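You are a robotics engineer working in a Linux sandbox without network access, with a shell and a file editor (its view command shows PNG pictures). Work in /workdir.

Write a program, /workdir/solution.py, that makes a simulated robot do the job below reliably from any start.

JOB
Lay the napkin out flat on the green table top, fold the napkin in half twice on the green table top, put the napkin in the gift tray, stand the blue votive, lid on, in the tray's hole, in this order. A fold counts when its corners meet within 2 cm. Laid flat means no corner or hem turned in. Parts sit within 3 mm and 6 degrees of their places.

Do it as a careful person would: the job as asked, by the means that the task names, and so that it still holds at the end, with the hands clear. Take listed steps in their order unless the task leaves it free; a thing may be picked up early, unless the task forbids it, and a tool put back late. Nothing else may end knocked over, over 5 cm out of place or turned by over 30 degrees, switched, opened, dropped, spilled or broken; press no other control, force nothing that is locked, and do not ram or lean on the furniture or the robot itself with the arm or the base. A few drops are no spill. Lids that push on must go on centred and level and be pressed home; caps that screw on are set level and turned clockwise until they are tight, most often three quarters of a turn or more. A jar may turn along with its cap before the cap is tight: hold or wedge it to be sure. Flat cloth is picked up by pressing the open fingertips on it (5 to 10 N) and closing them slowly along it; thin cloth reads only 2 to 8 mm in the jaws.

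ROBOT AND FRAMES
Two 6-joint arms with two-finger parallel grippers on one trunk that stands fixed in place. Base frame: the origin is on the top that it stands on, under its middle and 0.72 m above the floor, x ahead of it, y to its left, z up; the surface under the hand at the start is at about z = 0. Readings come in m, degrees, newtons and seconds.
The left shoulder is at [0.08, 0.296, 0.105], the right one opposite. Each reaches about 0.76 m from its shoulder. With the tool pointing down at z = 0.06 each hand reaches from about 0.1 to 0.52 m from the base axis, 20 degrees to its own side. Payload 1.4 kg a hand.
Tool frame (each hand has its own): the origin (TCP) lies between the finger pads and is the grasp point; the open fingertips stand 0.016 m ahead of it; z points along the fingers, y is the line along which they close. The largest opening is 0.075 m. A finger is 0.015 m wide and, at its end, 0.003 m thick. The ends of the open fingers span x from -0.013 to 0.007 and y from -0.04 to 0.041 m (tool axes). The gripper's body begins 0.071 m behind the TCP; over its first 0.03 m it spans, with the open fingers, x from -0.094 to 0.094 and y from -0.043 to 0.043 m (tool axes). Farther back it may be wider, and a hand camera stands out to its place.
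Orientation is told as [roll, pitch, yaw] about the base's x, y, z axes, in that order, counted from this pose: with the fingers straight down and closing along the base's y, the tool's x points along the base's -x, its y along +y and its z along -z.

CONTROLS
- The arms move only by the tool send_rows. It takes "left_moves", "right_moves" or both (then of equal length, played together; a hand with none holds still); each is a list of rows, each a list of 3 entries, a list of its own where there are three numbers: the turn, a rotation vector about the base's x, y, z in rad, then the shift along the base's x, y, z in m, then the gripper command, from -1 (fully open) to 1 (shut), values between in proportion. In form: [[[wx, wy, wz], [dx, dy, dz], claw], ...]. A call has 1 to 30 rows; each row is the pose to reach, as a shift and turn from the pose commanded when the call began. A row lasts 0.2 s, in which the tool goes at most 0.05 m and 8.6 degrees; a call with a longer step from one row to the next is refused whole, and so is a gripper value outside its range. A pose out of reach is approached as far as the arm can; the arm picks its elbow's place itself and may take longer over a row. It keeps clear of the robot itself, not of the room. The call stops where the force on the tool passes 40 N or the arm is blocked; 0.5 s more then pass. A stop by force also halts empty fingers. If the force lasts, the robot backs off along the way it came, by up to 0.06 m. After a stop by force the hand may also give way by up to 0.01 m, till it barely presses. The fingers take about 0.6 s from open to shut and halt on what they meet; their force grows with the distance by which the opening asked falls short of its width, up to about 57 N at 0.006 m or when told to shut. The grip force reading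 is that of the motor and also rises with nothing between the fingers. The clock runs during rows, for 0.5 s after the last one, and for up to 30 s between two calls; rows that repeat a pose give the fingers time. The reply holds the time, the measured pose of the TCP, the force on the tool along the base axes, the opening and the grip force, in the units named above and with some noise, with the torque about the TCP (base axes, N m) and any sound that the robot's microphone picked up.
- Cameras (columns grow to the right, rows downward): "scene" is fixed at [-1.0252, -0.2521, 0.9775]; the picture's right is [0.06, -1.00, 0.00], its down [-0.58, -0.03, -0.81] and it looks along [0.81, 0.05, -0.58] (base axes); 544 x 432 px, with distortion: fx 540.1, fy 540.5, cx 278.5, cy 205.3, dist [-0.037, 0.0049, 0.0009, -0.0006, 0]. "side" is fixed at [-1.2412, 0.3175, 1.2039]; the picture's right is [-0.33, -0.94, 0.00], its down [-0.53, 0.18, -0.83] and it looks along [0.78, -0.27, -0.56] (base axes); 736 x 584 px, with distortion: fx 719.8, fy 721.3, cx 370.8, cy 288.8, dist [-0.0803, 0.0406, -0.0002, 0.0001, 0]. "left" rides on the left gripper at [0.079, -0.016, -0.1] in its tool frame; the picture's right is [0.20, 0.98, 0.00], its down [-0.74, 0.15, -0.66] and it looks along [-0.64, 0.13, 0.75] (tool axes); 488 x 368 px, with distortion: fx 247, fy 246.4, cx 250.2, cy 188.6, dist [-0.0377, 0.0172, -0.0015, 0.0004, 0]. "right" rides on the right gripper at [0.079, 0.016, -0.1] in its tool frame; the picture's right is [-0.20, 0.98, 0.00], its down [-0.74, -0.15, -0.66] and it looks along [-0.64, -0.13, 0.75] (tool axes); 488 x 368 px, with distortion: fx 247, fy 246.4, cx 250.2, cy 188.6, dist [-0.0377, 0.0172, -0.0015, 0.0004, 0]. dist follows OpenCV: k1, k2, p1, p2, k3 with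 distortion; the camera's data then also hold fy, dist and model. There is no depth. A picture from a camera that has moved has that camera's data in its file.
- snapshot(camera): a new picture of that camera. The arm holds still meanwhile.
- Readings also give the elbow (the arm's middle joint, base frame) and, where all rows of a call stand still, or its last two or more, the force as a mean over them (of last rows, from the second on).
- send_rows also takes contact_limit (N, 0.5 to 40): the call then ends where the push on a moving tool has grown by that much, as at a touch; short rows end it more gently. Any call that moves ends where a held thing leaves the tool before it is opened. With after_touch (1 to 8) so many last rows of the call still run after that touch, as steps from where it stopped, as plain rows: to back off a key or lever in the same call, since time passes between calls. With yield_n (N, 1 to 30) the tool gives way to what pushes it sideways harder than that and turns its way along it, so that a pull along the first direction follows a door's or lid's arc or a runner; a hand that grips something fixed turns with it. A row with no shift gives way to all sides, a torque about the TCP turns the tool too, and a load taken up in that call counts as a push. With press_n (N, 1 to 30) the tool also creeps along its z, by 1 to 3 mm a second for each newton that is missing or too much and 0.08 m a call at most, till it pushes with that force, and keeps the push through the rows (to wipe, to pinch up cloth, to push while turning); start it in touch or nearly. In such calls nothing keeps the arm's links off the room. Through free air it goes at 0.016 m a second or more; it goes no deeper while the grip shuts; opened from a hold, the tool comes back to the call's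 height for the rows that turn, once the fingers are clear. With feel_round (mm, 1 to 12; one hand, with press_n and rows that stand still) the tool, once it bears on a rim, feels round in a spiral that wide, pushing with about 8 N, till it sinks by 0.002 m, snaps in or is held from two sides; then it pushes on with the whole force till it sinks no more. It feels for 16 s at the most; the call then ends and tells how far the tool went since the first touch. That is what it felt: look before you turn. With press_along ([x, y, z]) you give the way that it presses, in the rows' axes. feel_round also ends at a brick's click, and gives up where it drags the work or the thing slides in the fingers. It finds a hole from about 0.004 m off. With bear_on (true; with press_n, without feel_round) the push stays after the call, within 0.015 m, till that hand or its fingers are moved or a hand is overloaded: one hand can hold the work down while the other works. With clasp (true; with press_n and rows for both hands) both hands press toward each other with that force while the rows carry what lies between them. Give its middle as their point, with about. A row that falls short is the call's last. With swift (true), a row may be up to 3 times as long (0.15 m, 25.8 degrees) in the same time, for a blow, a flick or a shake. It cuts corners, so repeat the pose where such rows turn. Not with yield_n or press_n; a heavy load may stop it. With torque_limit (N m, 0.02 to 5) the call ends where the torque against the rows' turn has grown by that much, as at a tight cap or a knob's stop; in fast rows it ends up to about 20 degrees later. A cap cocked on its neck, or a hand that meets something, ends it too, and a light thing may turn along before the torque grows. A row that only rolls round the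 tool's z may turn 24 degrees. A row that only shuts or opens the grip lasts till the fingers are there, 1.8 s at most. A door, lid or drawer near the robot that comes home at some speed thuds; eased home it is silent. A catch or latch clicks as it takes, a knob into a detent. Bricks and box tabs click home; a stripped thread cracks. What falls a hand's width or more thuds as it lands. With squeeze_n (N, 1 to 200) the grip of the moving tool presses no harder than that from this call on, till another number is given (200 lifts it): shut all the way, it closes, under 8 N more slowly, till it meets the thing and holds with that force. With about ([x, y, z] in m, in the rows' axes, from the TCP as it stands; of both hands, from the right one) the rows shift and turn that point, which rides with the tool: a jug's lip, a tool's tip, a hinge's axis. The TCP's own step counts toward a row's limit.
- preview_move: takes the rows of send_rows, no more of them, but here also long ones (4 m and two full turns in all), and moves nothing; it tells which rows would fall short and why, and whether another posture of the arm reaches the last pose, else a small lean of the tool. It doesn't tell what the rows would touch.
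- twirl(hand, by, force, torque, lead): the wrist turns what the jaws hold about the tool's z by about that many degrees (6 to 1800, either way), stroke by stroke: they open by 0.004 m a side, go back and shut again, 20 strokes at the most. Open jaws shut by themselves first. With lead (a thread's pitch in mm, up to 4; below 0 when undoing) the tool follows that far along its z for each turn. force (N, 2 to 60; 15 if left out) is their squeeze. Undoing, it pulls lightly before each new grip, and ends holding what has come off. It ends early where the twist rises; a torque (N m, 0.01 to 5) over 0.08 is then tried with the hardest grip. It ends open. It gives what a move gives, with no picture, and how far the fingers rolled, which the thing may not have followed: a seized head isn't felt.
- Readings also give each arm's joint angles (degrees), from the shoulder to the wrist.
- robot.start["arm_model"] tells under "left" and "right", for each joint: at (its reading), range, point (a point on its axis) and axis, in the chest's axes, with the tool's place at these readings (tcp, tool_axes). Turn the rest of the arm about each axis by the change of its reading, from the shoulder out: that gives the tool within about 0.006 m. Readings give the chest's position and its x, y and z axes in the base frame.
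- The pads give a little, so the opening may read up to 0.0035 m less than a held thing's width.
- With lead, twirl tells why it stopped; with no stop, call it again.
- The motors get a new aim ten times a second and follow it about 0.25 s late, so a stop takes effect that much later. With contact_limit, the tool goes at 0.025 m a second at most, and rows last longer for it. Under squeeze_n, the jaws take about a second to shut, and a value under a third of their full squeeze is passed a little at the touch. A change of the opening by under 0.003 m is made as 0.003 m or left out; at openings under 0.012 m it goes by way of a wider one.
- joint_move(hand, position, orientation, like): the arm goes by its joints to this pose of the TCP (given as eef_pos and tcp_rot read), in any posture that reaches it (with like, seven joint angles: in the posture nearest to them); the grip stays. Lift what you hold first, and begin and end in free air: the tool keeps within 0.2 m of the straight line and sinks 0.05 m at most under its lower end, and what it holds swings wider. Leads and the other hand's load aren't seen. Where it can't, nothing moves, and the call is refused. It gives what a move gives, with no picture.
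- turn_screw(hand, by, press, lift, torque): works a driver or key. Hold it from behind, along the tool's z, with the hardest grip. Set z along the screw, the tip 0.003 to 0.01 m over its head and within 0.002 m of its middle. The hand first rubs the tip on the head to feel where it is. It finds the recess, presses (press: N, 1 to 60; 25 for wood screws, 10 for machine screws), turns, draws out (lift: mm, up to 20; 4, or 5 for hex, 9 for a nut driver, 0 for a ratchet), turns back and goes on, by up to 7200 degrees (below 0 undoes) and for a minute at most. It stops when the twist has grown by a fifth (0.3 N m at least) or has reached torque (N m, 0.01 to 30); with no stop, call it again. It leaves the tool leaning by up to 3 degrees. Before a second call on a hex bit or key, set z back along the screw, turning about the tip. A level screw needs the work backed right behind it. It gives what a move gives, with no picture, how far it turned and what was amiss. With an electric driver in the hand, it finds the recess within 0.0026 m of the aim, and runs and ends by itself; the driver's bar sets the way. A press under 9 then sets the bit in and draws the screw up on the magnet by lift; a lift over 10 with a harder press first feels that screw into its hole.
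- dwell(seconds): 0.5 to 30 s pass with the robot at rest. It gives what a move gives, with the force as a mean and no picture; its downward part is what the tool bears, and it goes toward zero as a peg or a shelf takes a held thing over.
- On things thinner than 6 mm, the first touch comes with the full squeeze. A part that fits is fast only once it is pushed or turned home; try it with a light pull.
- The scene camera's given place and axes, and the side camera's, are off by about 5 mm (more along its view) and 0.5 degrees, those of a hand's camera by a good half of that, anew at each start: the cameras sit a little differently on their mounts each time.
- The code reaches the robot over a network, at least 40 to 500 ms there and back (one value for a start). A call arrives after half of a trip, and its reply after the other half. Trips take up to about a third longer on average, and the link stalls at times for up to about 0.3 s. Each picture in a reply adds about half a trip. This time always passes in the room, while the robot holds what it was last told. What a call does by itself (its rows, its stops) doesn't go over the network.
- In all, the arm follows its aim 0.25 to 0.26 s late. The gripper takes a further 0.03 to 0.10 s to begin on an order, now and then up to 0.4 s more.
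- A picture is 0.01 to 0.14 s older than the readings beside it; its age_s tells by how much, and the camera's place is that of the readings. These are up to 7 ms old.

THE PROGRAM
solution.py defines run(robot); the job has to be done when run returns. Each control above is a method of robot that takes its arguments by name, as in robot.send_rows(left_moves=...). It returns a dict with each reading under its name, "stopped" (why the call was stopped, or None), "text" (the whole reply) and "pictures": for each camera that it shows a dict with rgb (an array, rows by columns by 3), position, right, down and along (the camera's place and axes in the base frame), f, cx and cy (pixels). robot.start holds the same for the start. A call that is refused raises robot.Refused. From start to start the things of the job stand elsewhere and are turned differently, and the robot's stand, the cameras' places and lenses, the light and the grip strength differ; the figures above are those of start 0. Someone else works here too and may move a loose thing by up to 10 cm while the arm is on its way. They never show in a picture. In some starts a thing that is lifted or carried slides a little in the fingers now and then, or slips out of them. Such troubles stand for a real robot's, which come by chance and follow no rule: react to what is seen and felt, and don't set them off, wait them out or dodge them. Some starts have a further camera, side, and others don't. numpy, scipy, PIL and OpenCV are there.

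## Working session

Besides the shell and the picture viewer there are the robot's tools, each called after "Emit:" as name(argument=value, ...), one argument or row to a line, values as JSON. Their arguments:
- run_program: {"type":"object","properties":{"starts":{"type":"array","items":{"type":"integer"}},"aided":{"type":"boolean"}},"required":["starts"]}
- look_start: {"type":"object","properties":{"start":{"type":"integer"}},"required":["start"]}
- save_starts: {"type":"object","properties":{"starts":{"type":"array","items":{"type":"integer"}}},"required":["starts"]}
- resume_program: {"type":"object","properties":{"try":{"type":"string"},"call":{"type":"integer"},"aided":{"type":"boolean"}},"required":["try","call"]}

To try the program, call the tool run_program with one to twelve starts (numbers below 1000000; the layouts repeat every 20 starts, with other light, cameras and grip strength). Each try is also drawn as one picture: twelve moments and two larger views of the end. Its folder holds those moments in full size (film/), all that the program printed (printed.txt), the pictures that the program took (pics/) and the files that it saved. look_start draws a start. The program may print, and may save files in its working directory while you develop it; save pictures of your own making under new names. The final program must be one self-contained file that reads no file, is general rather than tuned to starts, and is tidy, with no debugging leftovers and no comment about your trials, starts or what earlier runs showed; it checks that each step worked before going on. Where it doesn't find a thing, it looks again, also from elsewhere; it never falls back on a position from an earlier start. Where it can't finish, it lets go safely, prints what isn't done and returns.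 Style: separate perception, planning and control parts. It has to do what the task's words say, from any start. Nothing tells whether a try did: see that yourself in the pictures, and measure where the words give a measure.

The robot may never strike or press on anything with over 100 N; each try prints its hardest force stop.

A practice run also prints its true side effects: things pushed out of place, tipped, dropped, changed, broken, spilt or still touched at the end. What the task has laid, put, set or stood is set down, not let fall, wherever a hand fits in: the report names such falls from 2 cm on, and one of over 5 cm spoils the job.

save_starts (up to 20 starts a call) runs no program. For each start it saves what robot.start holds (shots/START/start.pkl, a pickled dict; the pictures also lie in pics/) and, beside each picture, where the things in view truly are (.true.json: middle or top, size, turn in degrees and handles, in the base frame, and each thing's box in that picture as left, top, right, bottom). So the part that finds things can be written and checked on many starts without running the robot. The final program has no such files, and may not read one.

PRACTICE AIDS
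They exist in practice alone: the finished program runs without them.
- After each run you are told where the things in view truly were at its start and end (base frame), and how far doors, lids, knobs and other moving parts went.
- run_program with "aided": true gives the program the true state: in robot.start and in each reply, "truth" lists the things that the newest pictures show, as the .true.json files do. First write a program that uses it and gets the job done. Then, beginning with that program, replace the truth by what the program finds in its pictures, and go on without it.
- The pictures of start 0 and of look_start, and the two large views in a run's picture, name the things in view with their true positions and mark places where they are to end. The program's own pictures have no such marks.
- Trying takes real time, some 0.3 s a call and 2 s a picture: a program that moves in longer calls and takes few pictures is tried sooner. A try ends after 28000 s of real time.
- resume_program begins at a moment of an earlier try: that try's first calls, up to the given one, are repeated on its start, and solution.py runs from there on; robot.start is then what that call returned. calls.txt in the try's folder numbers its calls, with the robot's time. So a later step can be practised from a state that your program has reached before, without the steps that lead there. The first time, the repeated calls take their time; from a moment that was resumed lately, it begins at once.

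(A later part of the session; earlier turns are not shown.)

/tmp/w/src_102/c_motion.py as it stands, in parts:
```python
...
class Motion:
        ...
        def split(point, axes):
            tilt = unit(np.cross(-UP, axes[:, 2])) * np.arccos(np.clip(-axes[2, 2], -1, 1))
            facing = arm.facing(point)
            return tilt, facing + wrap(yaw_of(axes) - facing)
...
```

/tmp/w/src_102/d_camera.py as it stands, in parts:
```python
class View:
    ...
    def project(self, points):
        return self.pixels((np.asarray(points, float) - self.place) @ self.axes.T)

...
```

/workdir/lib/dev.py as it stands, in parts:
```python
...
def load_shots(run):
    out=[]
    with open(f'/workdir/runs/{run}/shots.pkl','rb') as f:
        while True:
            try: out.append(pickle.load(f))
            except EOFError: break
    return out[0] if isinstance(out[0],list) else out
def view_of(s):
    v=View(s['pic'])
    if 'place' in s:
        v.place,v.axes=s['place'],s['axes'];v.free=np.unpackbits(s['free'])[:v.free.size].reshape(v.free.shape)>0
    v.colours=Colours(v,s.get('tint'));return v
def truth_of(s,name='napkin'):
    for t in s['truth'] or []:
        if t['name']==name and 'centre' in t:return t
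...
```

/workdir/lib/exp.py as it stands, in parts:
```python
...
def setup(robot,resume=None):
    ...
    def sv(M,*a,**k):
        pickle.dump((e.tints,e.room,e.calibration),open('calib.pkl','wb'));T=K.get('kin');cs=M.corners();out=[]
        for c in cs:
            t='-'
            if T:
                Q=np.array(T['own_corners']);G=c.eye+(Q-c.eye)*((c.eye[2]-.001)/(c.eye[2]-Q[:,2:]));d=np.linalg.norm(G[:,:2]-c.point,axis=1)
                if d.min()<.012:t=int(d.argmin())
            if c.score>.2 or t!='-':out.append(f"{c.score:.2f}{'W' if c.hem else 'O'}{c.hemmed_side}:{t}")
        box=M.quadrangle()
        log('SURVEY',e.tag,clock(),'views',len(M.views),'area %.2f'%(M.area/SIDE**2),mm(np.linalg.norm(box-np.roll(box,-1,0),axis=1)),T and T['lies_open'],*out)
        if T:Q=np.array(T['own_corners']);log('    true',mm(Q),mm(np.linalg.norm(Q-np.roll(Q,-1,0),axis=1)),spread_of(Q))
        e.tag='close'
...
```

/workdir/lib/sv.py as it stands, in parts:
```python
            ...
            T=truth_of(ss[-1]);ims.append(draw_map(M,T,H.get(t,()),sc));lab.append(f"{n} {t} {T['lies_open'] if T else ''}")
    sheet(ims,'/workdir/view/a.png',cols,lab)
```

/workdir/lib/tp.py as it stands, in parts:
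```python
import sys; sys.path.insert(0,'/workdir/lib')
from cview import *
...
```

```bash
cd /workdir; cat src/i_things.py; cat src/f_colour.py
```

```text
def rings(profile):
    """Points of a round thing, from pairs of radius and height."""
    return np.array([at_height(r * heading(a), z) for r, z in profile for a in np.radians(np.arange(0, 360, 7.5))])


VOTIVE_RADIUS, VOTIVE_HEIGHT, LID_SEAT = 0.027, 0.054, 0.048      # the lid's underside stands at LID_SEAT
FIN_RADIUS, FIN_THICKNESS, FIN_MIDDLE = 0.012, 0.0076, 0.018
TRAY_SIZE, TRAY_FLOOR = np.array([0.29, 0.21, 0.028]), 0.005      # the tray's x points to the end with the hole
HOLE_RADIUS, HOLE_MIDDLE = 0.028, np.array([0.1025, 0.0, 0.024])
BED_MIDDLE, BED_SIZE = np.array([-0.037, 0.0, TRAY_FLOOR]), np.array([0.202, 0.196])

VOTIVE = rings([(0.017, 0.0), (0.0225, 0.005), (VOTIVE_RADIUS, 0.019), (VOTIVE_RADIUS, VOTIVE_HEIGHT)])
LID = rings([(VOTIVE_RADIUS, 0.007), (VOTIVE_RADIUS, 0.011)])
SHUT_VOTIVE = np.vstack([VOTIVE, LID + UP * (LID_SEAT - 0.001)])
HOLE = rings([(HOLE_RADIUS, 0.0)])
TRAY = np.array(list(itertools.product((-0.5, 0.5), (-0.5, 0.5), (0.0, 1.0)))) * TRAY_SIZE


def outline_samples(pixels, step=3.0):
    """Places along the convex hull of the pixels: the two pixels that each lies between, and how far along."""
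    hull = cv2.convexHull(pixels.astype(np.float32), returnPoints=False)[:, 0]
    after = np.roll(hull, -1)
    arc = np.r_[0, np.cumsum(np.linalg.norm(pixels[after] - pixels[hull], axis=1))]
    spots = np.linspace(0, arc[-1], int(np.clip(arc[-1] / step, 24, 400)), endpoint=False)
    piece = np.searchsorted(arc, spots, side="right") - 1
    return hull[piece], after[piece], ((spots - arc[piece]) / np.diff(arc)[piece])[:, None]


def fit_outline(view, layer, contrast, shape, guess, freedom, reaches=(14, 7, 4, 4)):
    """The pose near `guess` at which the outline of `shape` lies where `layer` falls off by `contrast` or more.
    Each row of `freedom` is a likely shift and turn of the thing, in the base's axes."""
    def posed(x):
        change = x @ freedom
        return Pose(guess.place + change[:3], turn(change[3:]) @ guess.axes)

    x, fit = np.zeros(len(freedom)), 0.0
    for reach in reaches:
        pixels = view.project(posed(x).at(shape))
        first, second, share = outline_samples(pixels)
        spots, along = pixels[first] * (1 - share) + pixels[second] * share, pixels[second] - pixels[first]
        outward = np.c_[along[:, 1], -along[:, 0]] / np.linalg.norm(along, axis=1, keepdims=True)
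        steps = np.arange(-reach - 3, reach + 3.1, 0.5)
        lines = spots[:, None] + steps[:, None] * outward[:, None]
        profiles = sample_at(layer, lines)
        falls = (profiles[:, :-12] - profiles[:, 12:]) * view.shows(lines[:, :-12]) * view.shows(lines[:, 12:])
        best = np.argmax(falls * (1 - 0.3 * np.abs(steps[6:-6]) / reach), axis=1)
        seen = view.shows(lines[:, ::4]).all(1)
        used = falls[np.arange(len(best)), best] > contrast
        if used.sum() < 12 or seen.sum() < 12:
            return Pose(guess.place, guess.axes)
        window = np.take_along_axis(profiles, best[:, None] + np.arange(13), axis=1)
        edges = np.sum(spots * outward, 1) + steps[best + 6] + half_way(window, np.arange(-3, 3.1, 0.5))

        def misses(x):
            pixels = view.project(posed(x).at(shape))
            return np.sum((pixels[first] * (1 - share) + pixels[second] * share) * outward, 1) - edges

        for _ in range(5):
            miss = misses(x)
            slopes = np.array([misses(x + 0.01 * e) - miss for e in np.eye(len(x))]).T / 0.01
            weights = used * 40 / used.sum() / (1 + (miss / (0.2 * reach)) ** 2)
            x = x - np.linalg.solve(slopes.T * weights @ slopes + np.eye(len(x)), slopes.T @ (weights * miss) + x)
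        fit = np.sum((np.abs(misses(x)) < 1.5) & used & seen) / max(seen.sum(), 0.4 * len(seen))
    return Pose(posed(x).place, posed(x).axes, float(fit))


def silhouette(view, points, margin=0):
    mask = np.zeros(view.free.shape, np.uint8)
    cv2.fillConvexPoly(mask, cv2.convexHull(np.rint(view.project(points)).astype(np.int32)), 1)
    return ndimage.binary_dilation(mask, iterations=margin) if margin else mask > 0


class PartView:
    """The votive, its lid and the tray in one picture."""

    BLUE, CONTRAST = 0.2, 0.07
    SLIDING = np.eye(6)[:3] * [0.02, 0.02, 0.003, 0, 0, 0]      # the height is as uncertain as the camera's

    def __init__(self, view, open_table):
        self.view, self.open_table = view, open_table
        self.blue = view.colours.blue - view.colours.red
        balanced = view.rgb.astype(np.float32) / np.exp([view.colours.tint[0], 0.0, view.colours.tint[1]])
        level = np.percentile(view.colours.light[view.free], 60)
        self.coolness = cv2.GaussianBlur(balanced[..., 2] - balanced[..., 0], (0, 0), 0.7) / level
        self.darkness = -view.colours.light / level

    def _on_table(self, mask, z):
        """The part of the mask that may show something at height z over the table."""
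        mask = mask & self.view.free & (self.view.colours.light > 25)
        if mask.any():
            mask[mask] = self.open_table(self.view.on_level(np.argwhere(mask)[:, ::-1], z), UP)
        return mask

    def hide(self, shape, pose):
        self.view.free = self.view.free & ~silhouette(self.view, pose.at(shape), margin=3)

    def round_thing(self, shape, z=0.0):
        """The best place for a blue thing of that shape that stands at height z; None if there is none."""
        view, middle = self.view, (shape[:, 2].min() + shape[:, 2].max()) / 2
        blue = ndimage.binary_opening(self._on_table(self.blue > self.BLUE, z + middle))
        depth = ndimage.distance_transform_edt(ndimage.binary_fill_holes(blue))
        found = []
        for _ in range(3):
            row, column = np.unravel_index(np.argmax(depth), depth.shape)
            if depth[row, column] < 4:
                break
            cv2.circle(depth, (int(column), int(row)), int(1.6 * depth[row, column]), 0, -1)
            guess = Pose(at_height(view.on_level([column, row], z + middle)[0], z))
            found.append(self.round_thing_near(shape, guess))
        return max(filter(None, found), key=lambda pose: pose.fit, default=None)

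    def round_thing_near(self, shape, guess, freedom=SLIDING):
        """The pose of a blue thing that is about at `guess`; None if it is not there."""
        pose = fit_outline(self.view, self.coolness, self.CONTRAST, shape, guess, freedom)
        top = pose.at(rings([(0.004, 0.0), (0.012, 0.0)]) + UP * (0.044 if shape is VOTIVE else shape[:, 2].max()))
        pixels = self.view.project(top)
        pixels = pixels[self.view.shows(pixels)]
        waxen = np.mean(sample_at(self.blue, pixels) < 0.5 * self.BLUE) > 0.3 if len(pixels) > 20 else shape is VOTIVE
        return pose if pose.fit > 0.6 and waxen == (shape is VOTIVE) else None

    def held(self, shape, guess, closing):
        """The pose of a thing between the jaws, where it may have slid, or turned about the line of closing."""
        pivot = guess.at(UP * (FIN_MIDDLE if shape is LID else 0.04))
        across = unit(np.cross(closing, guess.axes[:, 2]))
        freedom = np.array([[*across * 0.008, 0, 0, 0], [*guess.axes[:, 2] * 0.004, 0, 0, 0], [*closing * 0.002, 0, 0, 0],
                            [*np.cross(closing, guess.place - pivot) * 0.2, *closing * 0.2]])
        return self.round_thing_near(shape, guess, freedom)

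    def fin_yaw(self, lid):
        """The direction of the lid's fin, by the edges that its two faces make in the picture."""
        light = np.log(self.view.rgb.astype(np.float32).sum(2) + 20)
        arc = np.radians(np.arange(-45, 226, 9))
        face = np.c_[FIN_RADIUS * np.cos(arc), np.zeros(len(arc)), FIN_MIDDLE + FIN_RADIUS * np.sin(arc)]
        yaws, strength = np.radians(np.arange(0, 180, 4)), []
        for yaw in yaws:
            pose = Pose(lid.place, turn(UP * yaw))
            levels = np.array([sample_at(light, self.view.project(pose.at(face + [0, y, 0]))) for y in np.arange(-0.0075, 0.0076, 0.001)])
            steps = np.abs(ndimage.uniform_filter1d(levels[2:] - levels[:-2], 7, axis=1)).mean(1)
            strength.append(steps[:6].max() + steps[-6:].max())
        return float(yaws[np.argmax(ndimage.gaussian_filter1d(strength, 1.5, mode="wrap"))])

    def tray(self, guess=None):
        """The tray's pose, near the guess if there is one; None if it is not seen."""
        guess = guess or self._rough_tray()
        if guess is None:
            return None
        freedom = np.vstack([self.SLIDING, [0, 0, 0, 0, 0, 0.1]])
        pose = fit_outline(self.view, -self.coolness, self.CONTRAST, TRAY, guess, freedom, (24, 12, 6, 4))
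        return pose if pose.fit > 0.5 else None

    def _rough_tray(self):
        colours = self.view.colours
        wooden = self._on_table((colours.red > 0.2) & (colours.blue < -0.3 * colours.red), TRAY_SIZE[2])
        pixels = np.argwhere(largest_part(ndimage.binary_opening(wooden, iterations=2)))[::3, ::-1]
        if len(pixels) < 100:
            return None
        middle, size, angle = cv2.minAreaRect(self.view.on_level(pixels, 0.02)[:, :2].astype(np.float32) * 1000)
        yaw = np.radians(angle) + (size[1] > size[0]) * np.pi / 2
        poses = [Pose(at_height(middle, 0.0) / 1000, turn(UP * (yaw + half))) for half in (0.0, np.pi)]
        poses = [self.tray(pose) or pose for pose in poses]
        return max(poses, key=self._hole_contrast)

    def _hole_contrast(self, tray):
        inner, outer = (self.view.project(tray.at(HOLE * scale + HOLE_MIDDLE)) for scale in (0.8, 1.2))
        darker = (sample_at(self.darkness, inner) - sample_at(self.darkness, outer))[self.view.shows(inner) & self.view.shows(outer)]
        return np.percentile(darker, 30) if len(darker) > 15 else 0.03

    def napkin_points(self, z):
        """A point at that height for each pixel that shows the napkin's colour."""
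        pixels = np.argwhere(ndimage.binary_opening(self._on_table(self.view.colours.orange, z)))[:, ::-1]
        return self.view.on_level(pixels, z) if len(pixels) else np.zeros((0, 3))

    def holds_napkin(self, tray):
        """Whether the napkin is seen in the tray's compartment, and nowhere else."""
        points = (self.napkin_points(0.013) - tray.place) @ tray.axes - BED_MIDDLE
        return len(points) > 1500 and np.mean(np.abs(points[:, :2]) > BED_SIZE / 2 + 0.002) < 0.01

    def hole(self, tray):
        """The middle of the hole's rim; None if it is not seen."""
        pose = fit_outline(self.view, self.darkness, self.CONTRAST, HOLE, Pose(tray.at(HOLE_MIDDLE)), 0.2 * self.SLIDING, (6, 4, 4))
        return pose if pose.fit > 0.7 else None
class Colours:
    """A picture's colours, told by how they differ from the table's, which takes out the camera's cast."""

    def __init__(self, view, tint=None, leeway=0.11):
        smooth = cv2.GaussianBlur(view.rgb.astype(np.float32), (0, 0), 0.9)
        log = np.log(smooth + 6.0)
        chroma = np.dstack([log[..., 0] - log[..., 1], log[..., 2] - log[..., 1]])
        self.light, self.brightest = smooth[..., 1], smooth.max(2)
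        sample = chroma[view.free & (self.light > 45) & (self.brightest < 245)][::7]
        self.tint = self._table_tint(sample, tint, leeway)
        self.red, self.blue = np.moveaxis(chroma - self.tint, 2, 0)
        self.off_table = np.hypot(self.red, 0.6 * self.blue)
        self.orange = (self.red > 0.5) & (self.blue > -0.45 * self.red)
        self.table = (cv2.GaussianBlur(self.off_table, (0, 0), 0.8) < 0.085) & (self.light > 25)

    @staticmethod
    def _table_tint(sample, expected, leeway):
        """The greenest of the frequent colours, near the expected one where that is given."""
        counts, a, b = np.histogram2d(*sample.T, bins=60, range=[[-0.7, 0.2]] * 2)
        cells = np.dstack(np.meshgrid(a[:-1], b[:-1], indexing="ij")) + 0.0075
        counts = ndimage.gaussian_filter(counts, 1.2)
        peaks = (counts == ndimage.maximum_filter(counts, 5)) & (counts > max(0.06 * counts.max(), 8))
        if expected is not None:
            peaks &= np.linalg.norm(cells - expected, axis=2) < leeway
            if not peaks.any():
                return expected
        tint = cells[peaks][np.argmin(cells[peaks] @ [1.0, 0.5])]
        for _ in range(3):
            tint = sample[np.linalg.norm(sample - tint, axis=1) < 0.05].mean(0)
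        return tint.astype(np.float32)


def sample_at(image, pixels):
    return ndimage.map_coordinates(image, np.moveaxis(pixels, -1, 0)[::-1], order=1, mode="nearest")


def largest_part(mask):
    labels, count = ndimage.label(mask)
    return labels == 1 + np.argmax(np.bincount(labels.ravel(), minlength=2)[1:]) if count else mask


def half_way(profiles, steps):
    """Where each profile crosses the level half way between its two ends."""
    first, last = profiles[:, :3].mean(1, keepdims=True), profiles[:, -3:].mean(1, keepdims=True)
    share = np.clip(((profiles - first) / (last - first + 1e-9) - 0.5) * 2.5 + 0.5, 0, 1)
    return steps[-1] + (steps[1] - steps[0]) * (0.5 - share.sum(1))


def table_borders(view, colours):
    """Straight pieces of the table's outline, as pairs of rays in the camera's axes and a length
    in pixels. Seen from above, the table lies to the left of each."""
    mask = cv2.morphologyEx(colours.table.astype(np.uint8), cv2.MORPH_OPEN, np.ones((5, 5), np.uint8))
    usable = ndimage.binary_erosion(view.free, iterations=5)
    steps, found = np.arange(-5, 5.1, 0.5), []
    for contour in cv2.findContours(mask, cv2.RETR_EXTERNAL, cv2.CHAIN_APPROX_NONE)[0]:
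        if len(contour) < 120:
            continue
        pixels = contour[:, 0].astype(float)
        flat = (view.rays(pixels) @ view.axes.T)[:, :2] * view.lens[0, 0]
        vertices = cv2.approxPolyDP(flat.astype(np.float32), 3.0, True)[:, 0]
        index = np.sort([np.argmin(np.abs(flat - v).sum(1)) for v in vertices])
        for a, b in zip(index, np.r_[index[1:], index[0] + len(pixels)]):
            piece = pixels[np.arange(a + 4, b - 3) % len(pixels)]
            piece = piece[usable[piece[:, 1].astype(int), piece[:, 0].astype(int)]]
            if len(piece) < 35:
                continue
            along = unit(piece[-1] - piece[0])
            outward = np.array([-along[1], along[0]])
            profiles = sample_at(colours.off_table, piece[:, None] + steps[:, None] * outward)
            points = (view.rays(piece + half_way(profiles, steps)[:, None] * outward) @ view.axes.T)[:, :2]
            line = cv2.fitLine(points.astype(np.float32) * view.lens[0, 0], cv2.DIST_L1, 0, 0.01, 0.01)[:, 0]
            direction, middle = line[:2] * np.sign(line[:2] @ along), line[2:] / view.lens[0, 0]
            aside = (points - middle) @ [-direction[1], direction[0]] * view.lens[0, 0]
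            if np.median(np.abs(aside)) < 0.5:
                ends = middle + np.percentile((points - middle) @ direction, [12, 88])[:, None] * direction
                found.append((np.c_[ends, np.ones(2)], len(piece)))
    return found


def table_extent(view, colours):
    """Lowest and highest x and y of the table top, as far as the picture shows it."""
    xs, ys = np.arange(-0.4, 1.0, 0.005), np.arange(-1.5, 1.5, 0.005)
    pixels = view.project(np.dstack(np.meshgrid(xs, ys, [0.0], indexing="ij")))
    green = (sample_at(colours.table.astype(np.float32), pixels) > 0.5) & view.shows(pixels)
    extent = []
    for values, cover in ((xs, green.sum(1)), (ys, green.sum(0))):
        inside = cover > 0.2 * cover.max()
        inside &= largest_part(ndimage.binary_dilation(inside, iterations=30 if values is ys else 2))
        extent += [values[inside].min(), values[inside].max()]
    return np.array(extent)


def fingertip_pixel(colours, expected, pointing):
    """The end of a finger that is seen against the table, near where it is expected."""
    along, across = np.meshgrid(np.arange(-22, 14, 0.5), np.arange(-16, 16.1, 0.5), indexing="ij")
    pixels = expected + along[..., None] * pointing + across[..., None] * [-pointing[1], pointing[0]]
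    behind = sample_at(colours.table.astype(np.float32), pixels) > 0.5
    if behind[along > 8].mean() < 0.97 or behind[np.abs(across) > 14].mean() < 0.6:
        return None
    light = sample_at(colours.light, pixels)
    level = np.median(light[behind])
    finger_level = np.percentile(light[along < -14], 15)
    if finger_level > 0.75 * level:
        return None
    finger = largest_part(light < (level + finger_level) / 2)
    end = along[finger].max()
    return pixels[finger & (along > end - 2.5)].mean(0) if -12 < end < 10 else None
```

```bash
cd /workdir; cat > /tmp/w/pics.py <<'EOF'
import sys;sys.path.insert(0,'/workdir/lib')
from dev import *
"""pics.py RUN:tagprefix[:last N] ..."""
ims=[]
for a in sys.argv[2:]:
    p=a.split(':');S=[s for s in load_shots(p[0]) if s['tag'].startswith(p[1])]
    if len(p)>2:S=S[slice(*[int(x) if x else None for x in p[2].split(',')])]
    for s in S:
        im=cv2.resize(s['pic']['rgb'],(488,368));cv2.putText(im,f"{p[0][-3:]} {s['tag']} {s['cam']} t{s['state']['clock']:.0f}",(4,16),0,.5,(255,255,0),1);ims.append(im)
n=int(sys.argv[1]);ims+=[ims[0]*0]*(-len(ims)%n)
cv2.imwrite('/workdir/view/a.png',np.vstack([np.hstack(ims[i:i+n]) for i in range(0,len(ims),n)])[...,::-1])
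EOF
python /tmp/w/pics.py 4 102_start189:findv 102_start192:findv; grep -n "SURVEY" runs/102_start189/log.txt | tail -3 | cut -c1-150
```

```text
133:SURVEY s16 t746 #267 views 3 area 0.77 [251, 253, 298, 300] 0.74 0.79W1:3 0.74O0:- 0.00O0:0
141:SURVEY s17 t789 #283 views 3 area 0.87 [224, 300, 319, 323] 0.84 0.93W1:3 0.82W0:0 0.65O0:- 0.07W0:1
149:SURVEY s18 t834 #299 views 3 area 0.54 [142, 376, 274, 420] 0.52 0.86W1:0 0.82O1:- 0.61W0:- 0.44O0:- 0.10O1:3 0.01W1:1
```

View /workdir/view/a.png

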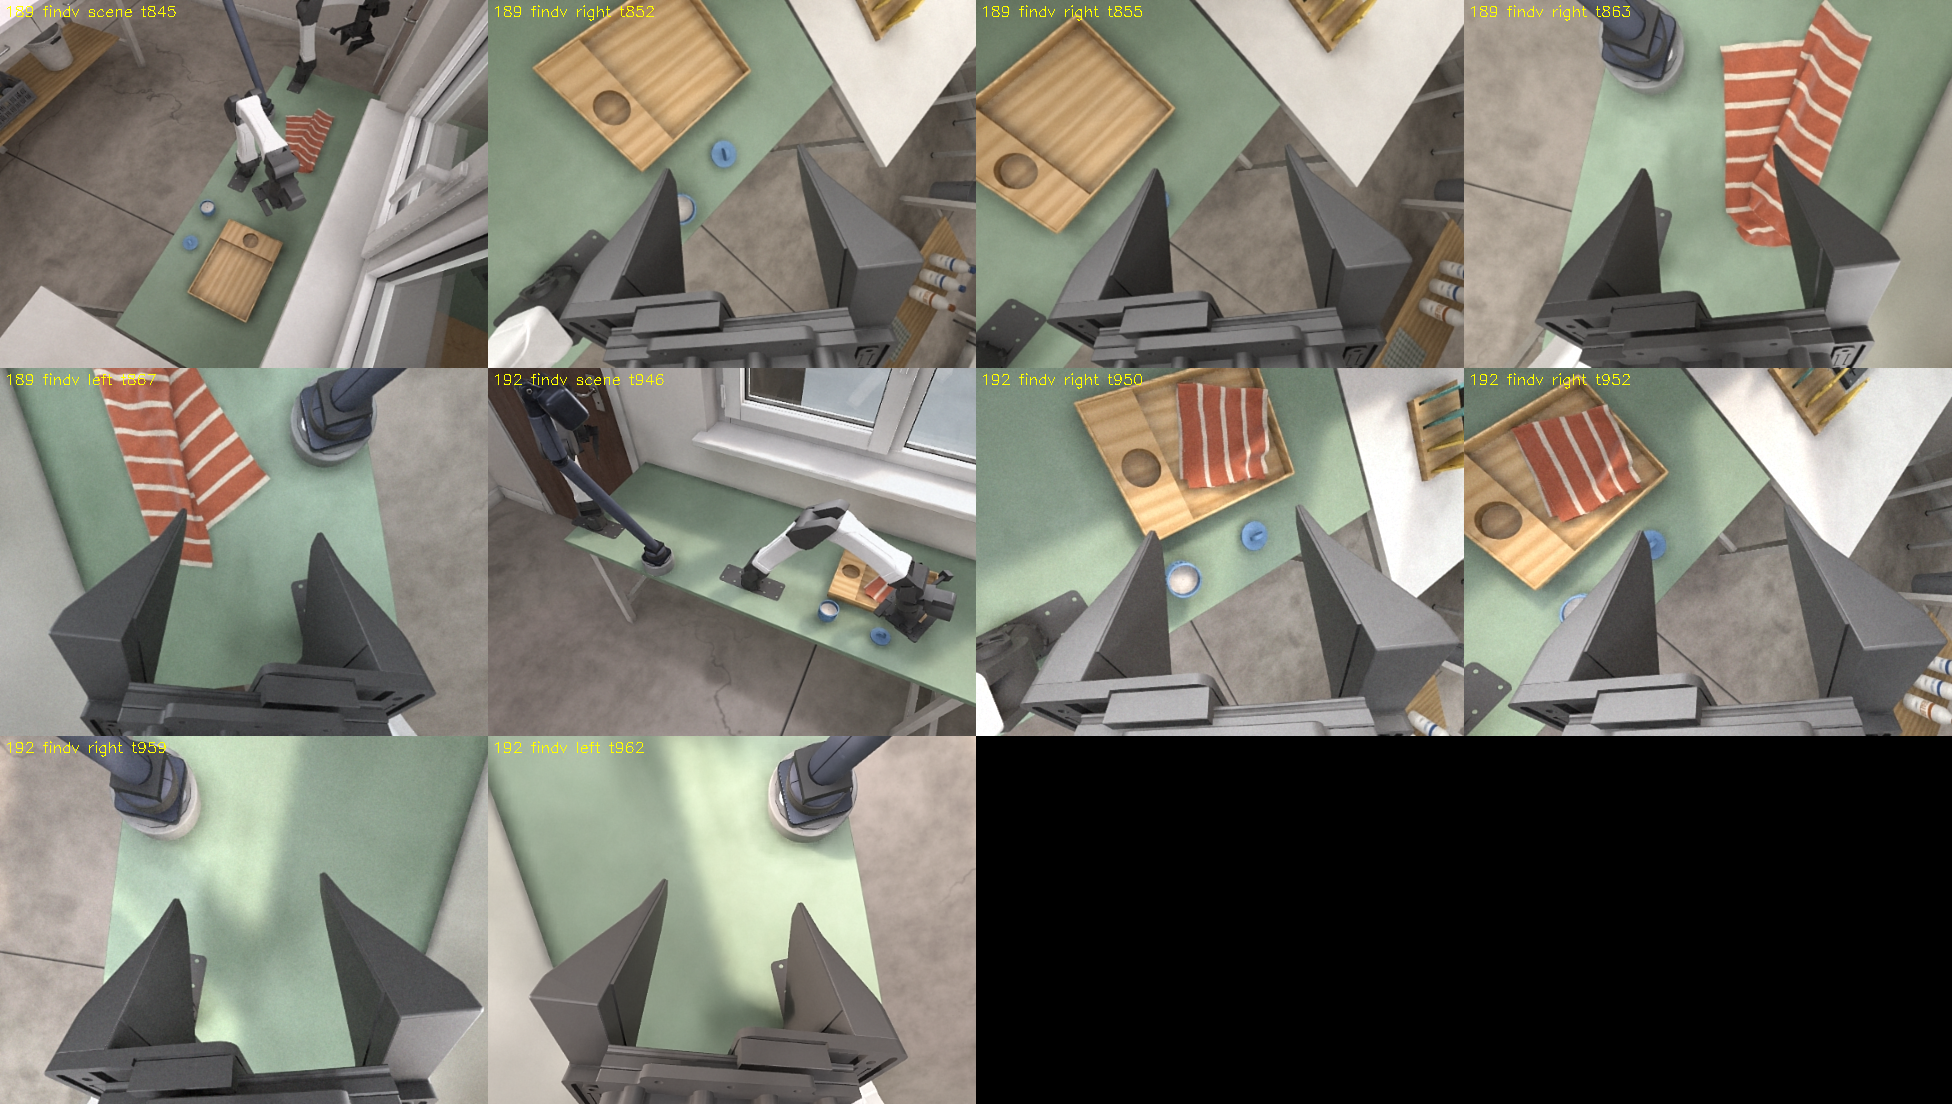

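```bash
cd /workdir; cat > /tmp/w/ortho.py <<'EOF'
import sys;sys.path.insert(0,'/workdir/lib')
from dev import *
"""ortho.py cols reach RUN:tag ... : pictures laid flat round the true corners"""
ims=[];reach=float(sys.argv[2]);N=480
for a in sys.argv[3:]:
    p=a.split(':');S=[s for s in load_shots('102_start'+p[0] if len(p[0])==3 else p[0]) if s['tag']==p[1] and s['cam']!='scene']
    for s in S[int(p[2]) if len(p)>2 else -1:][:1]:
        v=view_of(s);Q=np.array(truth_of(s)['own_corners']);c=Q.mean(0)[:2]*.72+.28*np.array(truth_of(s)['centre'][:2]) if reach<.09 else np.array(truth_of(s)['centre'][:2]);z=.012 if c[1]<-.5 else .007
        g=np.linspace(-reach,reach,N);P=np.dstack([c[0]-g[:,None]+0*g,c[1]-g[None]+0*g[:,None],np.full((N,N),z)])
        im=cv2.remap(s['pic']['rgb'],v.project(P).astype(np.float32),None,cv2.INTER_CUBIC)
        for i,q in enumerate(Q):
            G=v.place+(q-v.place)*(v.place[2]-z)/(v.place[2]-q[2]);u=(int((c[1]-G[1]+reach)/2/reach*N),int((c[0]-G[0]+reach)/2/reach*N))
            cv2.circle(im,u,3,(0,0,255),-1);cv2.putText(im,f"{i}:{q[2]*1000:.0f}",(u[0]+4,u[1]-4),0,.45,(0,0,255),1)
        cv2.putText(im,f"{a} {1000*cdist(Q[:,:2],Q[:,:2]).max():.0f}mm",(4,16),0,.55,(0,0,0),2);ims.append(im)
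n=int(sys.argv[1]);ims+=[ims[0]*0]*(-len(ims)%n)
cv2.imwrite('/workdir/view/a.png',np.vstack([np.hstack(ims[i:i+n]) for i in range(0,len(ims),n)])[...,::-1])
EOF
python /tmp/w/ortho.py 4 .075 185:cc2 186:cc2 187:cc2 190:cc2 191:cc2 192:cc2 193:cc2 194:cc2 195:cc2 186:intray 187:intray 190:intray 191:intray 192:intray 194:intray 195:intray; for d in runs/102_start*; do echo "== ${d: -3} $(grep HARD $d/log.txt)"; awk '/MEET 1.*neat True/{f=1} /MEET 2/{f=0;print} f' $d/log.txt | grep -E "DONE 2|pinch|true|MEET 2|snap|!" | sed 's/lean.*tip/tip/; s/tilt.*//' | cut -c1-140; done
```

```text
== 185 HARD True
MEET 1 t174 #71 neat True seen [11, 11] true [11, 12] z [1, 1, 2, 3] ok True
DONE 2 t174 #71 0.51 gaps [11, 12] spread 320 [[253, 174, 1], [264, 172, 1], [293, -143, 2], [291, -131, 3]]
   pinch l t192 #77 [256, 15] tip [256, 15, 1] 0.0024 
   pinch r t206 #83 [141, 6] tip [143, 7, 2] 0.0022 
    true [[269, -37, 6], [267, -40, 8], [272, -43, 9], [281, -12, 1]] [4, 6, 33, 28] 32
MEET 2 t233 #94 neat True seen [36] true 32 z [6, 8, 9, 1] ok False
== 186 HARD False
MEET 1 t413 #171 neat True seen [17, 10] true [7, 2] z [25, 4, 1, 7] ok False
DONE 2 t413 #171 0.5 gaps [7, 2] spread 303 [[278, -144, 25], [281, 152, 4], [283, 159, 1], [280, -144, 7]]
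   snap l [ 0.1 -2.5]
   pinch l t429 #177 [265, 0] tip [267, -2, 2] 0.0025 
   snap r [ 0.4 -7.5]
   pinch r t446 #183 [148, -9] tip [153, -9, 5] 0.0021 
    true [[261, -4, 30], [287, -18, 1], [284, -33, 1], [265, -9, 12]] [41, 15, 33, 19] 37
MEET 2 t466 #194 neat True seen [16] true 37 z [30, 1, 1, 12] ok True
== 187 HARD True
MEET 1 t852 #358 neat True seen [4, 7] true [9, 6] z [5, 1, 14, 8] ok True
DONE 2 t852 #358 0.51 gaps [9, 6] spread 313 [[285, -161, 5], [286, 151, 1], [277, 152, 14], [284, -155, 8]]
   snap l [-0.   4.5]
   ! send_rows 866.2 stopped in row 10 (left hand): the held thing left the tool; the commanded pose is now the measured one []
   pinch l t866 #364 [264, 5] tip [263, 2, 4] 0.0086 
   snap r [0. 0.]
   pinch r t884 #371 [146, 2] tip [150, 3, 4] 0.0014 
    true [[267, -49, 3], [249, -47, 2], [265, -31, 1], [270, -35, 8]] [18, 23, 9, 15] 24
MEET 2 t905 #382 neat True seen [14] true 24 z [3, 2, 1, 8] ok True
== 188 HARD True
MEET 1 t148 #70 neat True seen [5, 11] true [20, 8] z [1, 3, 4, 1] ok True
DONE 2 t148 #70 0.51 gaps [20, 8] spread 321 [[283, 157, 1], [275, 139, 3], [280, -164, 4], [284, -157, 1]]
   pinch l t166 #76 [255, -2] tip [253, 0, 1] 0.0023 
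   pinch r t186 #82 [144, -3] tip [147, -2, 4] 0.0031 
    true [[268, -35, 3], [267, -18, 2], [267, -40, 5], [256, -56, 2]] [17, 22, 20, 24] 40
MEET 2 t205 #91 neat False seen [] true 40 z [3, 2, 5, 2] ok False
== 189 HARD False
MEET 1 t441 #164 neat True seen [14, 1] true [12, 7] z [1, 3, 6, 4] ok True
DONE 2 t441 #164 0.49 gaps [12, 7] spread 319 [[287, -160, 1], [282, -149, 3], [286, 159, 6], [288, 152, 4]]
   pinch l t469 #170 [260, 3] tip [260, 3, 2] 0.0084 
   ! send_rows 489.3 stopped in row 10 (right hand): the held thing left the tool; the commanded pose is now the measured one []
   pinch r t489 #177 [147, 3] tip [150, 6, 4] 0.0044 
    true [[206, -86, 1], [266, -32, 4], [292, -23, 6], [207, -38, 1]] [81, 28, 86, 48] 107
MEET 2 t510 #186 neat False seen [] true 107 z [1, 4, 6, 1] ok False
== 190 HARD False
MEET 1 t682 #301 neat True seen [8, 6] true [9, 7] z [5, 1, 12, 17] ok True
DONE 2 t682 #301 0.5 gaps [9, 7] spread 310 [[288, 154, 5], [293, -154, 1], [284, -156, 12], [281, 154, 17]]
   snap l [-0.  -4.5]
   pinch l t696 #307 [263, -5] tip [264, -7, 2] 0.0026 
   snap r [0.1 9. ]
   pinch r t708 #313 [149, 6] tip [157, 7, 7] 0.0015 
    true [[286, -23, 1], [285, -20, 3], [279, -20, 16], [277, -21, 1]] [4, 14, 15, 9] 9
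MEET 2 t728 #324 neat True seen [10] true 9 z [1, 3, 16, 1] ok True
== 191 HARD True
MEET 1 t221 #100 neat True seen [4, 2] true [8, 3] z [8, 1, 1, 2] ok True
DONE 2 t221 #100 0.5 gaps [8, 3] spread 318 [[278, 163, 8], [272, 158, 1], [290, -155, 1], [287, -154, 2]]
   pinch l t236 #106 [261, 4] tip [259, 7, 1] 0.0025 
   pinch r t249 #112 [144, 0] tip [147, 2, 3] 0.0022 
    true [[279, -30, 1], [275, -30, 2], [286, -34, 1], [282, -30, 3]] [4, 12, 6, 4] 12
MEET 2 t275 #123 neat True seen [5] true 12 z [1, 2, 1, 3] ok True
== 192 HARD False
MEET 1 t848 #353 neat True seen [4, 10] true [18, 6] z [20, 1, 4, 6] ok True
DONE 2 t848 #353 0.51 gaps [18, 6] spread 312 [[282, 134, 20], [283, 152, 1], [283, -160, 4], [283, -154, 6]]
   pinch l t864 #359 [260, -2] tip [261, -2, 3] 0.0024 
   pinch r t876 #365 [142, -2] tip [144, -2, 2] 0.0084 
    true [[273, -3, 1], [269, -30, 7], [284, -32, 4], [283, -23, 7]] [28, 15, 10, 23] 31
MEET 2 t897 #376 neat True seen [9] true 31 z [1, 7, 4, 7] ok True
== 193 HARD False
MEET 1 t423 #170 neat True seen [0, 0] true [5, 1] z [1, 1, 5, 7] ok True
DONE 2 t423 #170 0.49 gaps [5, 1] spread 314 [[283, -162, 1], [285, -157, 1], [285, 151, 5], [284, 152, 7]]
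   pinch l t441 #176 [260, -3] tip [260, -3, 2] 0.0023 
   pinch r t454 #182 [145, -4] tip [149, -2, 3] 0.0016 
    true [[281, -32, 1], [274, -45, 1], [277, -44, 1], [280, -30, 1]] [15, 3, 14, 2] 16
MEET 2 t477 #193 neat True seen [26] true 16 z [1, 1, 1, 1] ok False
== 194 HARD True
MEET 1 t256 #121 neat True seen [1, 1] true [10, 0] z [12, 22, 4, 1] ok True
DONE 2 t256 #121 0.49 gaps [10, 0] spread 304 [[282, 138, 12], [280, 148, 22], [286, -156, 4], [286, -156, 1]]
   pinch l t272 #127 [258, 1] tip [256, 1, 1] 0.0023 
   pinch r t290 #133 [145, -1] tip [148, 1, 4] 0.0023 
    true [[270, -24, 2], [276, -30, 2], [277, -27, 10], [267, -45, 12]] [8, 9, 21, 23] 21
MEET 2 t304 #142 neat True seen [21] true 21 z [2, 2, 10, 12] ok False
== 195 HARD False
MEET 1 t264 #119 neat True seen [4, 2] true [3, 11] z [23, 5, 1, 5] ok True
DONE 2 t264 #119 0.5 gaps [3, 11] spread 313 [[272, -152, 23], [285, 158, 5], [283, 156, 1], [283, -155, 5]]
   snap l [0. 0.]
   pinch l t279 #125 [260, 0] tip [261, -1, 2] 0.0023 
   snap r [0.1 6.5]
   pinch r t290 #131 [144, 8] tip [149, 9, 4] 0.0022 
    true [[273, -19, 25], [271, -20, 1], [268, -28, 3], [275, -27, 6]] [24, 9, 8, 21] 10
MEET 2 t308 #142 neat True seen [2] true 10 z [25, 1, 3, 6] ok True
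== 196 HARD True
```

View /workdir/view/a.png

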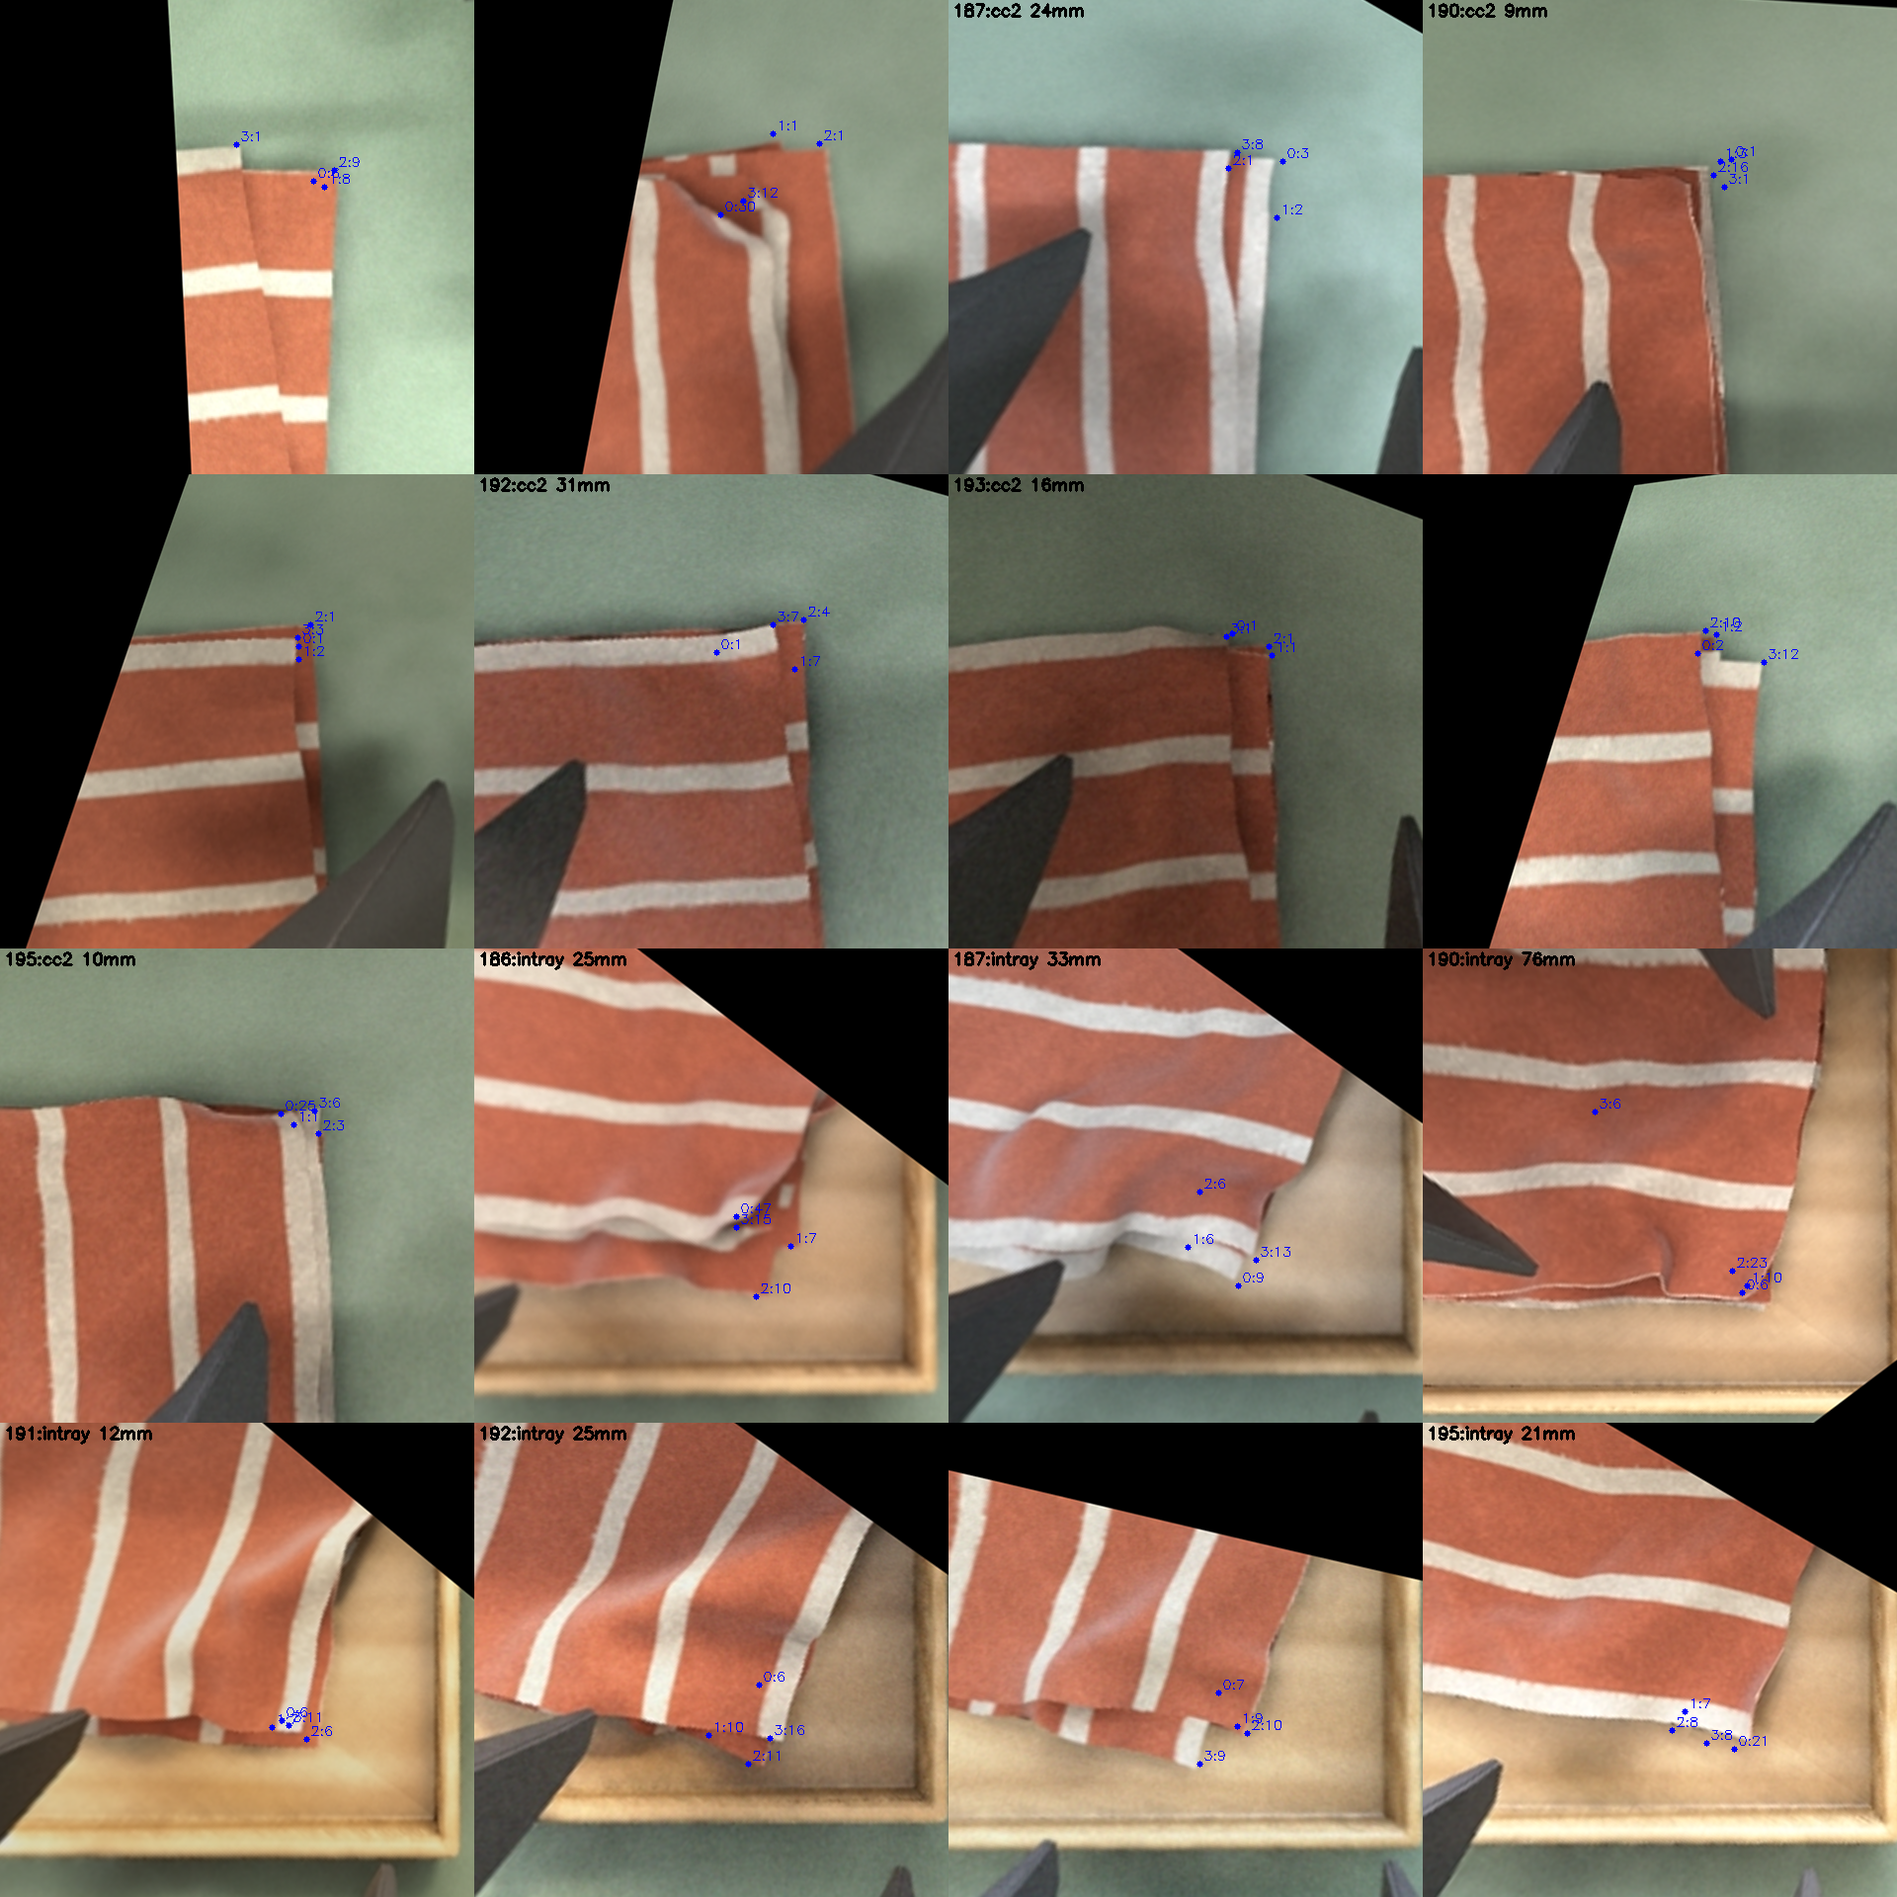

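```bash
cd /workdir; for d in runs/102_start* runs/101_start* runs/100_start* runs/099_start* runs/098_start*; do echo "== ${d: -12}"; awk '/^DELIVER/{f=1} /in tray/{f=0;print} f' $d/log.txt | grep -vE "down|found|^DELIVER" | cut -c1-170 | head -12; done; grep -n "" runs/102_start190/calls.txt | sed -n 322,342p | cut -c1-220
```

```text
== 102_start185
== 102_start186
   pinch r t489 #204 [238, 3] lean 0 yaw 50 tip [258, -20, 1] 0.0044 tilt 1.9 OK
 deliver done True t505 #208
 in tray True t510 #210 25 [[156, -762, 47], [147, -776, 7], [131, -765, 10], [153, -759, 15]]
== 102_start187
   pinch r t927 #392 [226, -3] lean 0 yaw 42 tip [245, -28, 2] 0.0036 tilt 1.9 OK
 deliver done True t942 #396
 in tray True t947 #398 33 [[128, -756, 9], [140, -739, 6], [158, -743, 6], [137, -762, 13]]
== 102_start188
== 102_start189
== 102_start190
   pinch r t750 #334 [237, 17] lean 0 yaw 49 tip [260, -5, 2] 0.0041 tilt 1.8 OK
 deliver done True t765 #338
 in tray True t770 #340 76 [[134, -770, 6], [136, -772, 10], [140, -768, 23], [193, -722, 6]]
== 102_start191
   pinch r t295 #133 [241, 3] lean 0 yaw 50 tip [263, -20, 1] 0.006 tilt 1.5 OK
 deliver done True t310 #137
 in tray True t316 #139 12 [[139, -765, 6], [137, -762, 7], [133, -773, 6], [138, -768, 11]]
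== 102_start192
   pinch r t921 #386 [237, 8] lean 0 yaw 49 tip [259, -15, 1] 0.0051 tilt 1.2 OK
 deliver done True t937 #390
 in tray True t943 #392 25 [[143, -764, 6], [127, -748, 10], [118, -761, 11], [127, -768, 16]]
== 102_start193
== 102_start194
   pinch r t323 #152 [231, -1] lean 0 yaw 45 tip [252, -25, 2] 0.0042 tilt 1.9 OK
 deliver done True t338 #156
 in tray True t343 #158 24 [[149, -756, 7], [138, -762, 9], [136, -765, 10], [126, -750, 9]]
== 102_start195
   pinch r t339 #154 [232, 11] lean 0 yaw 46 tip [252, -12, 2] 0.0032 tilt 1.7 OK
 deliver done True t354 #158
 in tray True t360 #160 21 [[134, -771, 21], [144, -754, 7], [138, -750, 8], [134, -761, 8]]
== 102_start196
== 101_start166
== 100_start166
   pinch r t185 #8 [234, 0] lean 0 yaw 46 tip [255, -25, 3] 0.0032 tilt 1.5 OK
 deliver done True t200 #16
== 099_start166
== 098_start166
322:322 724.4 s snapshot
323:323 727.8 s send_rows
324:324 727.9 s snapshot
325:325 728.3 s snapshot
326:326 734.1 s send_rows
327:327 734.2 s snapshot
328:328 734.7 s snapshot
329:329 738.0 s send_rows
330:330 743.9 s send_rows
331:331 744.1 s snapshot
332:332 745.8 s send_rows
333:333 746.9 s send_rows
334:334 750.0 s send_rows
335:335 754.9 s send_rows
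336:336 755.0 s snapshot
337:337 761.5 s send_rows
338:338 765.2 s send_rows
339:339 769.9 s send_rows
340:340 770.0 s snapshot
341:341 772.5 s send_rows
342:342 772.7 s snapshot
```

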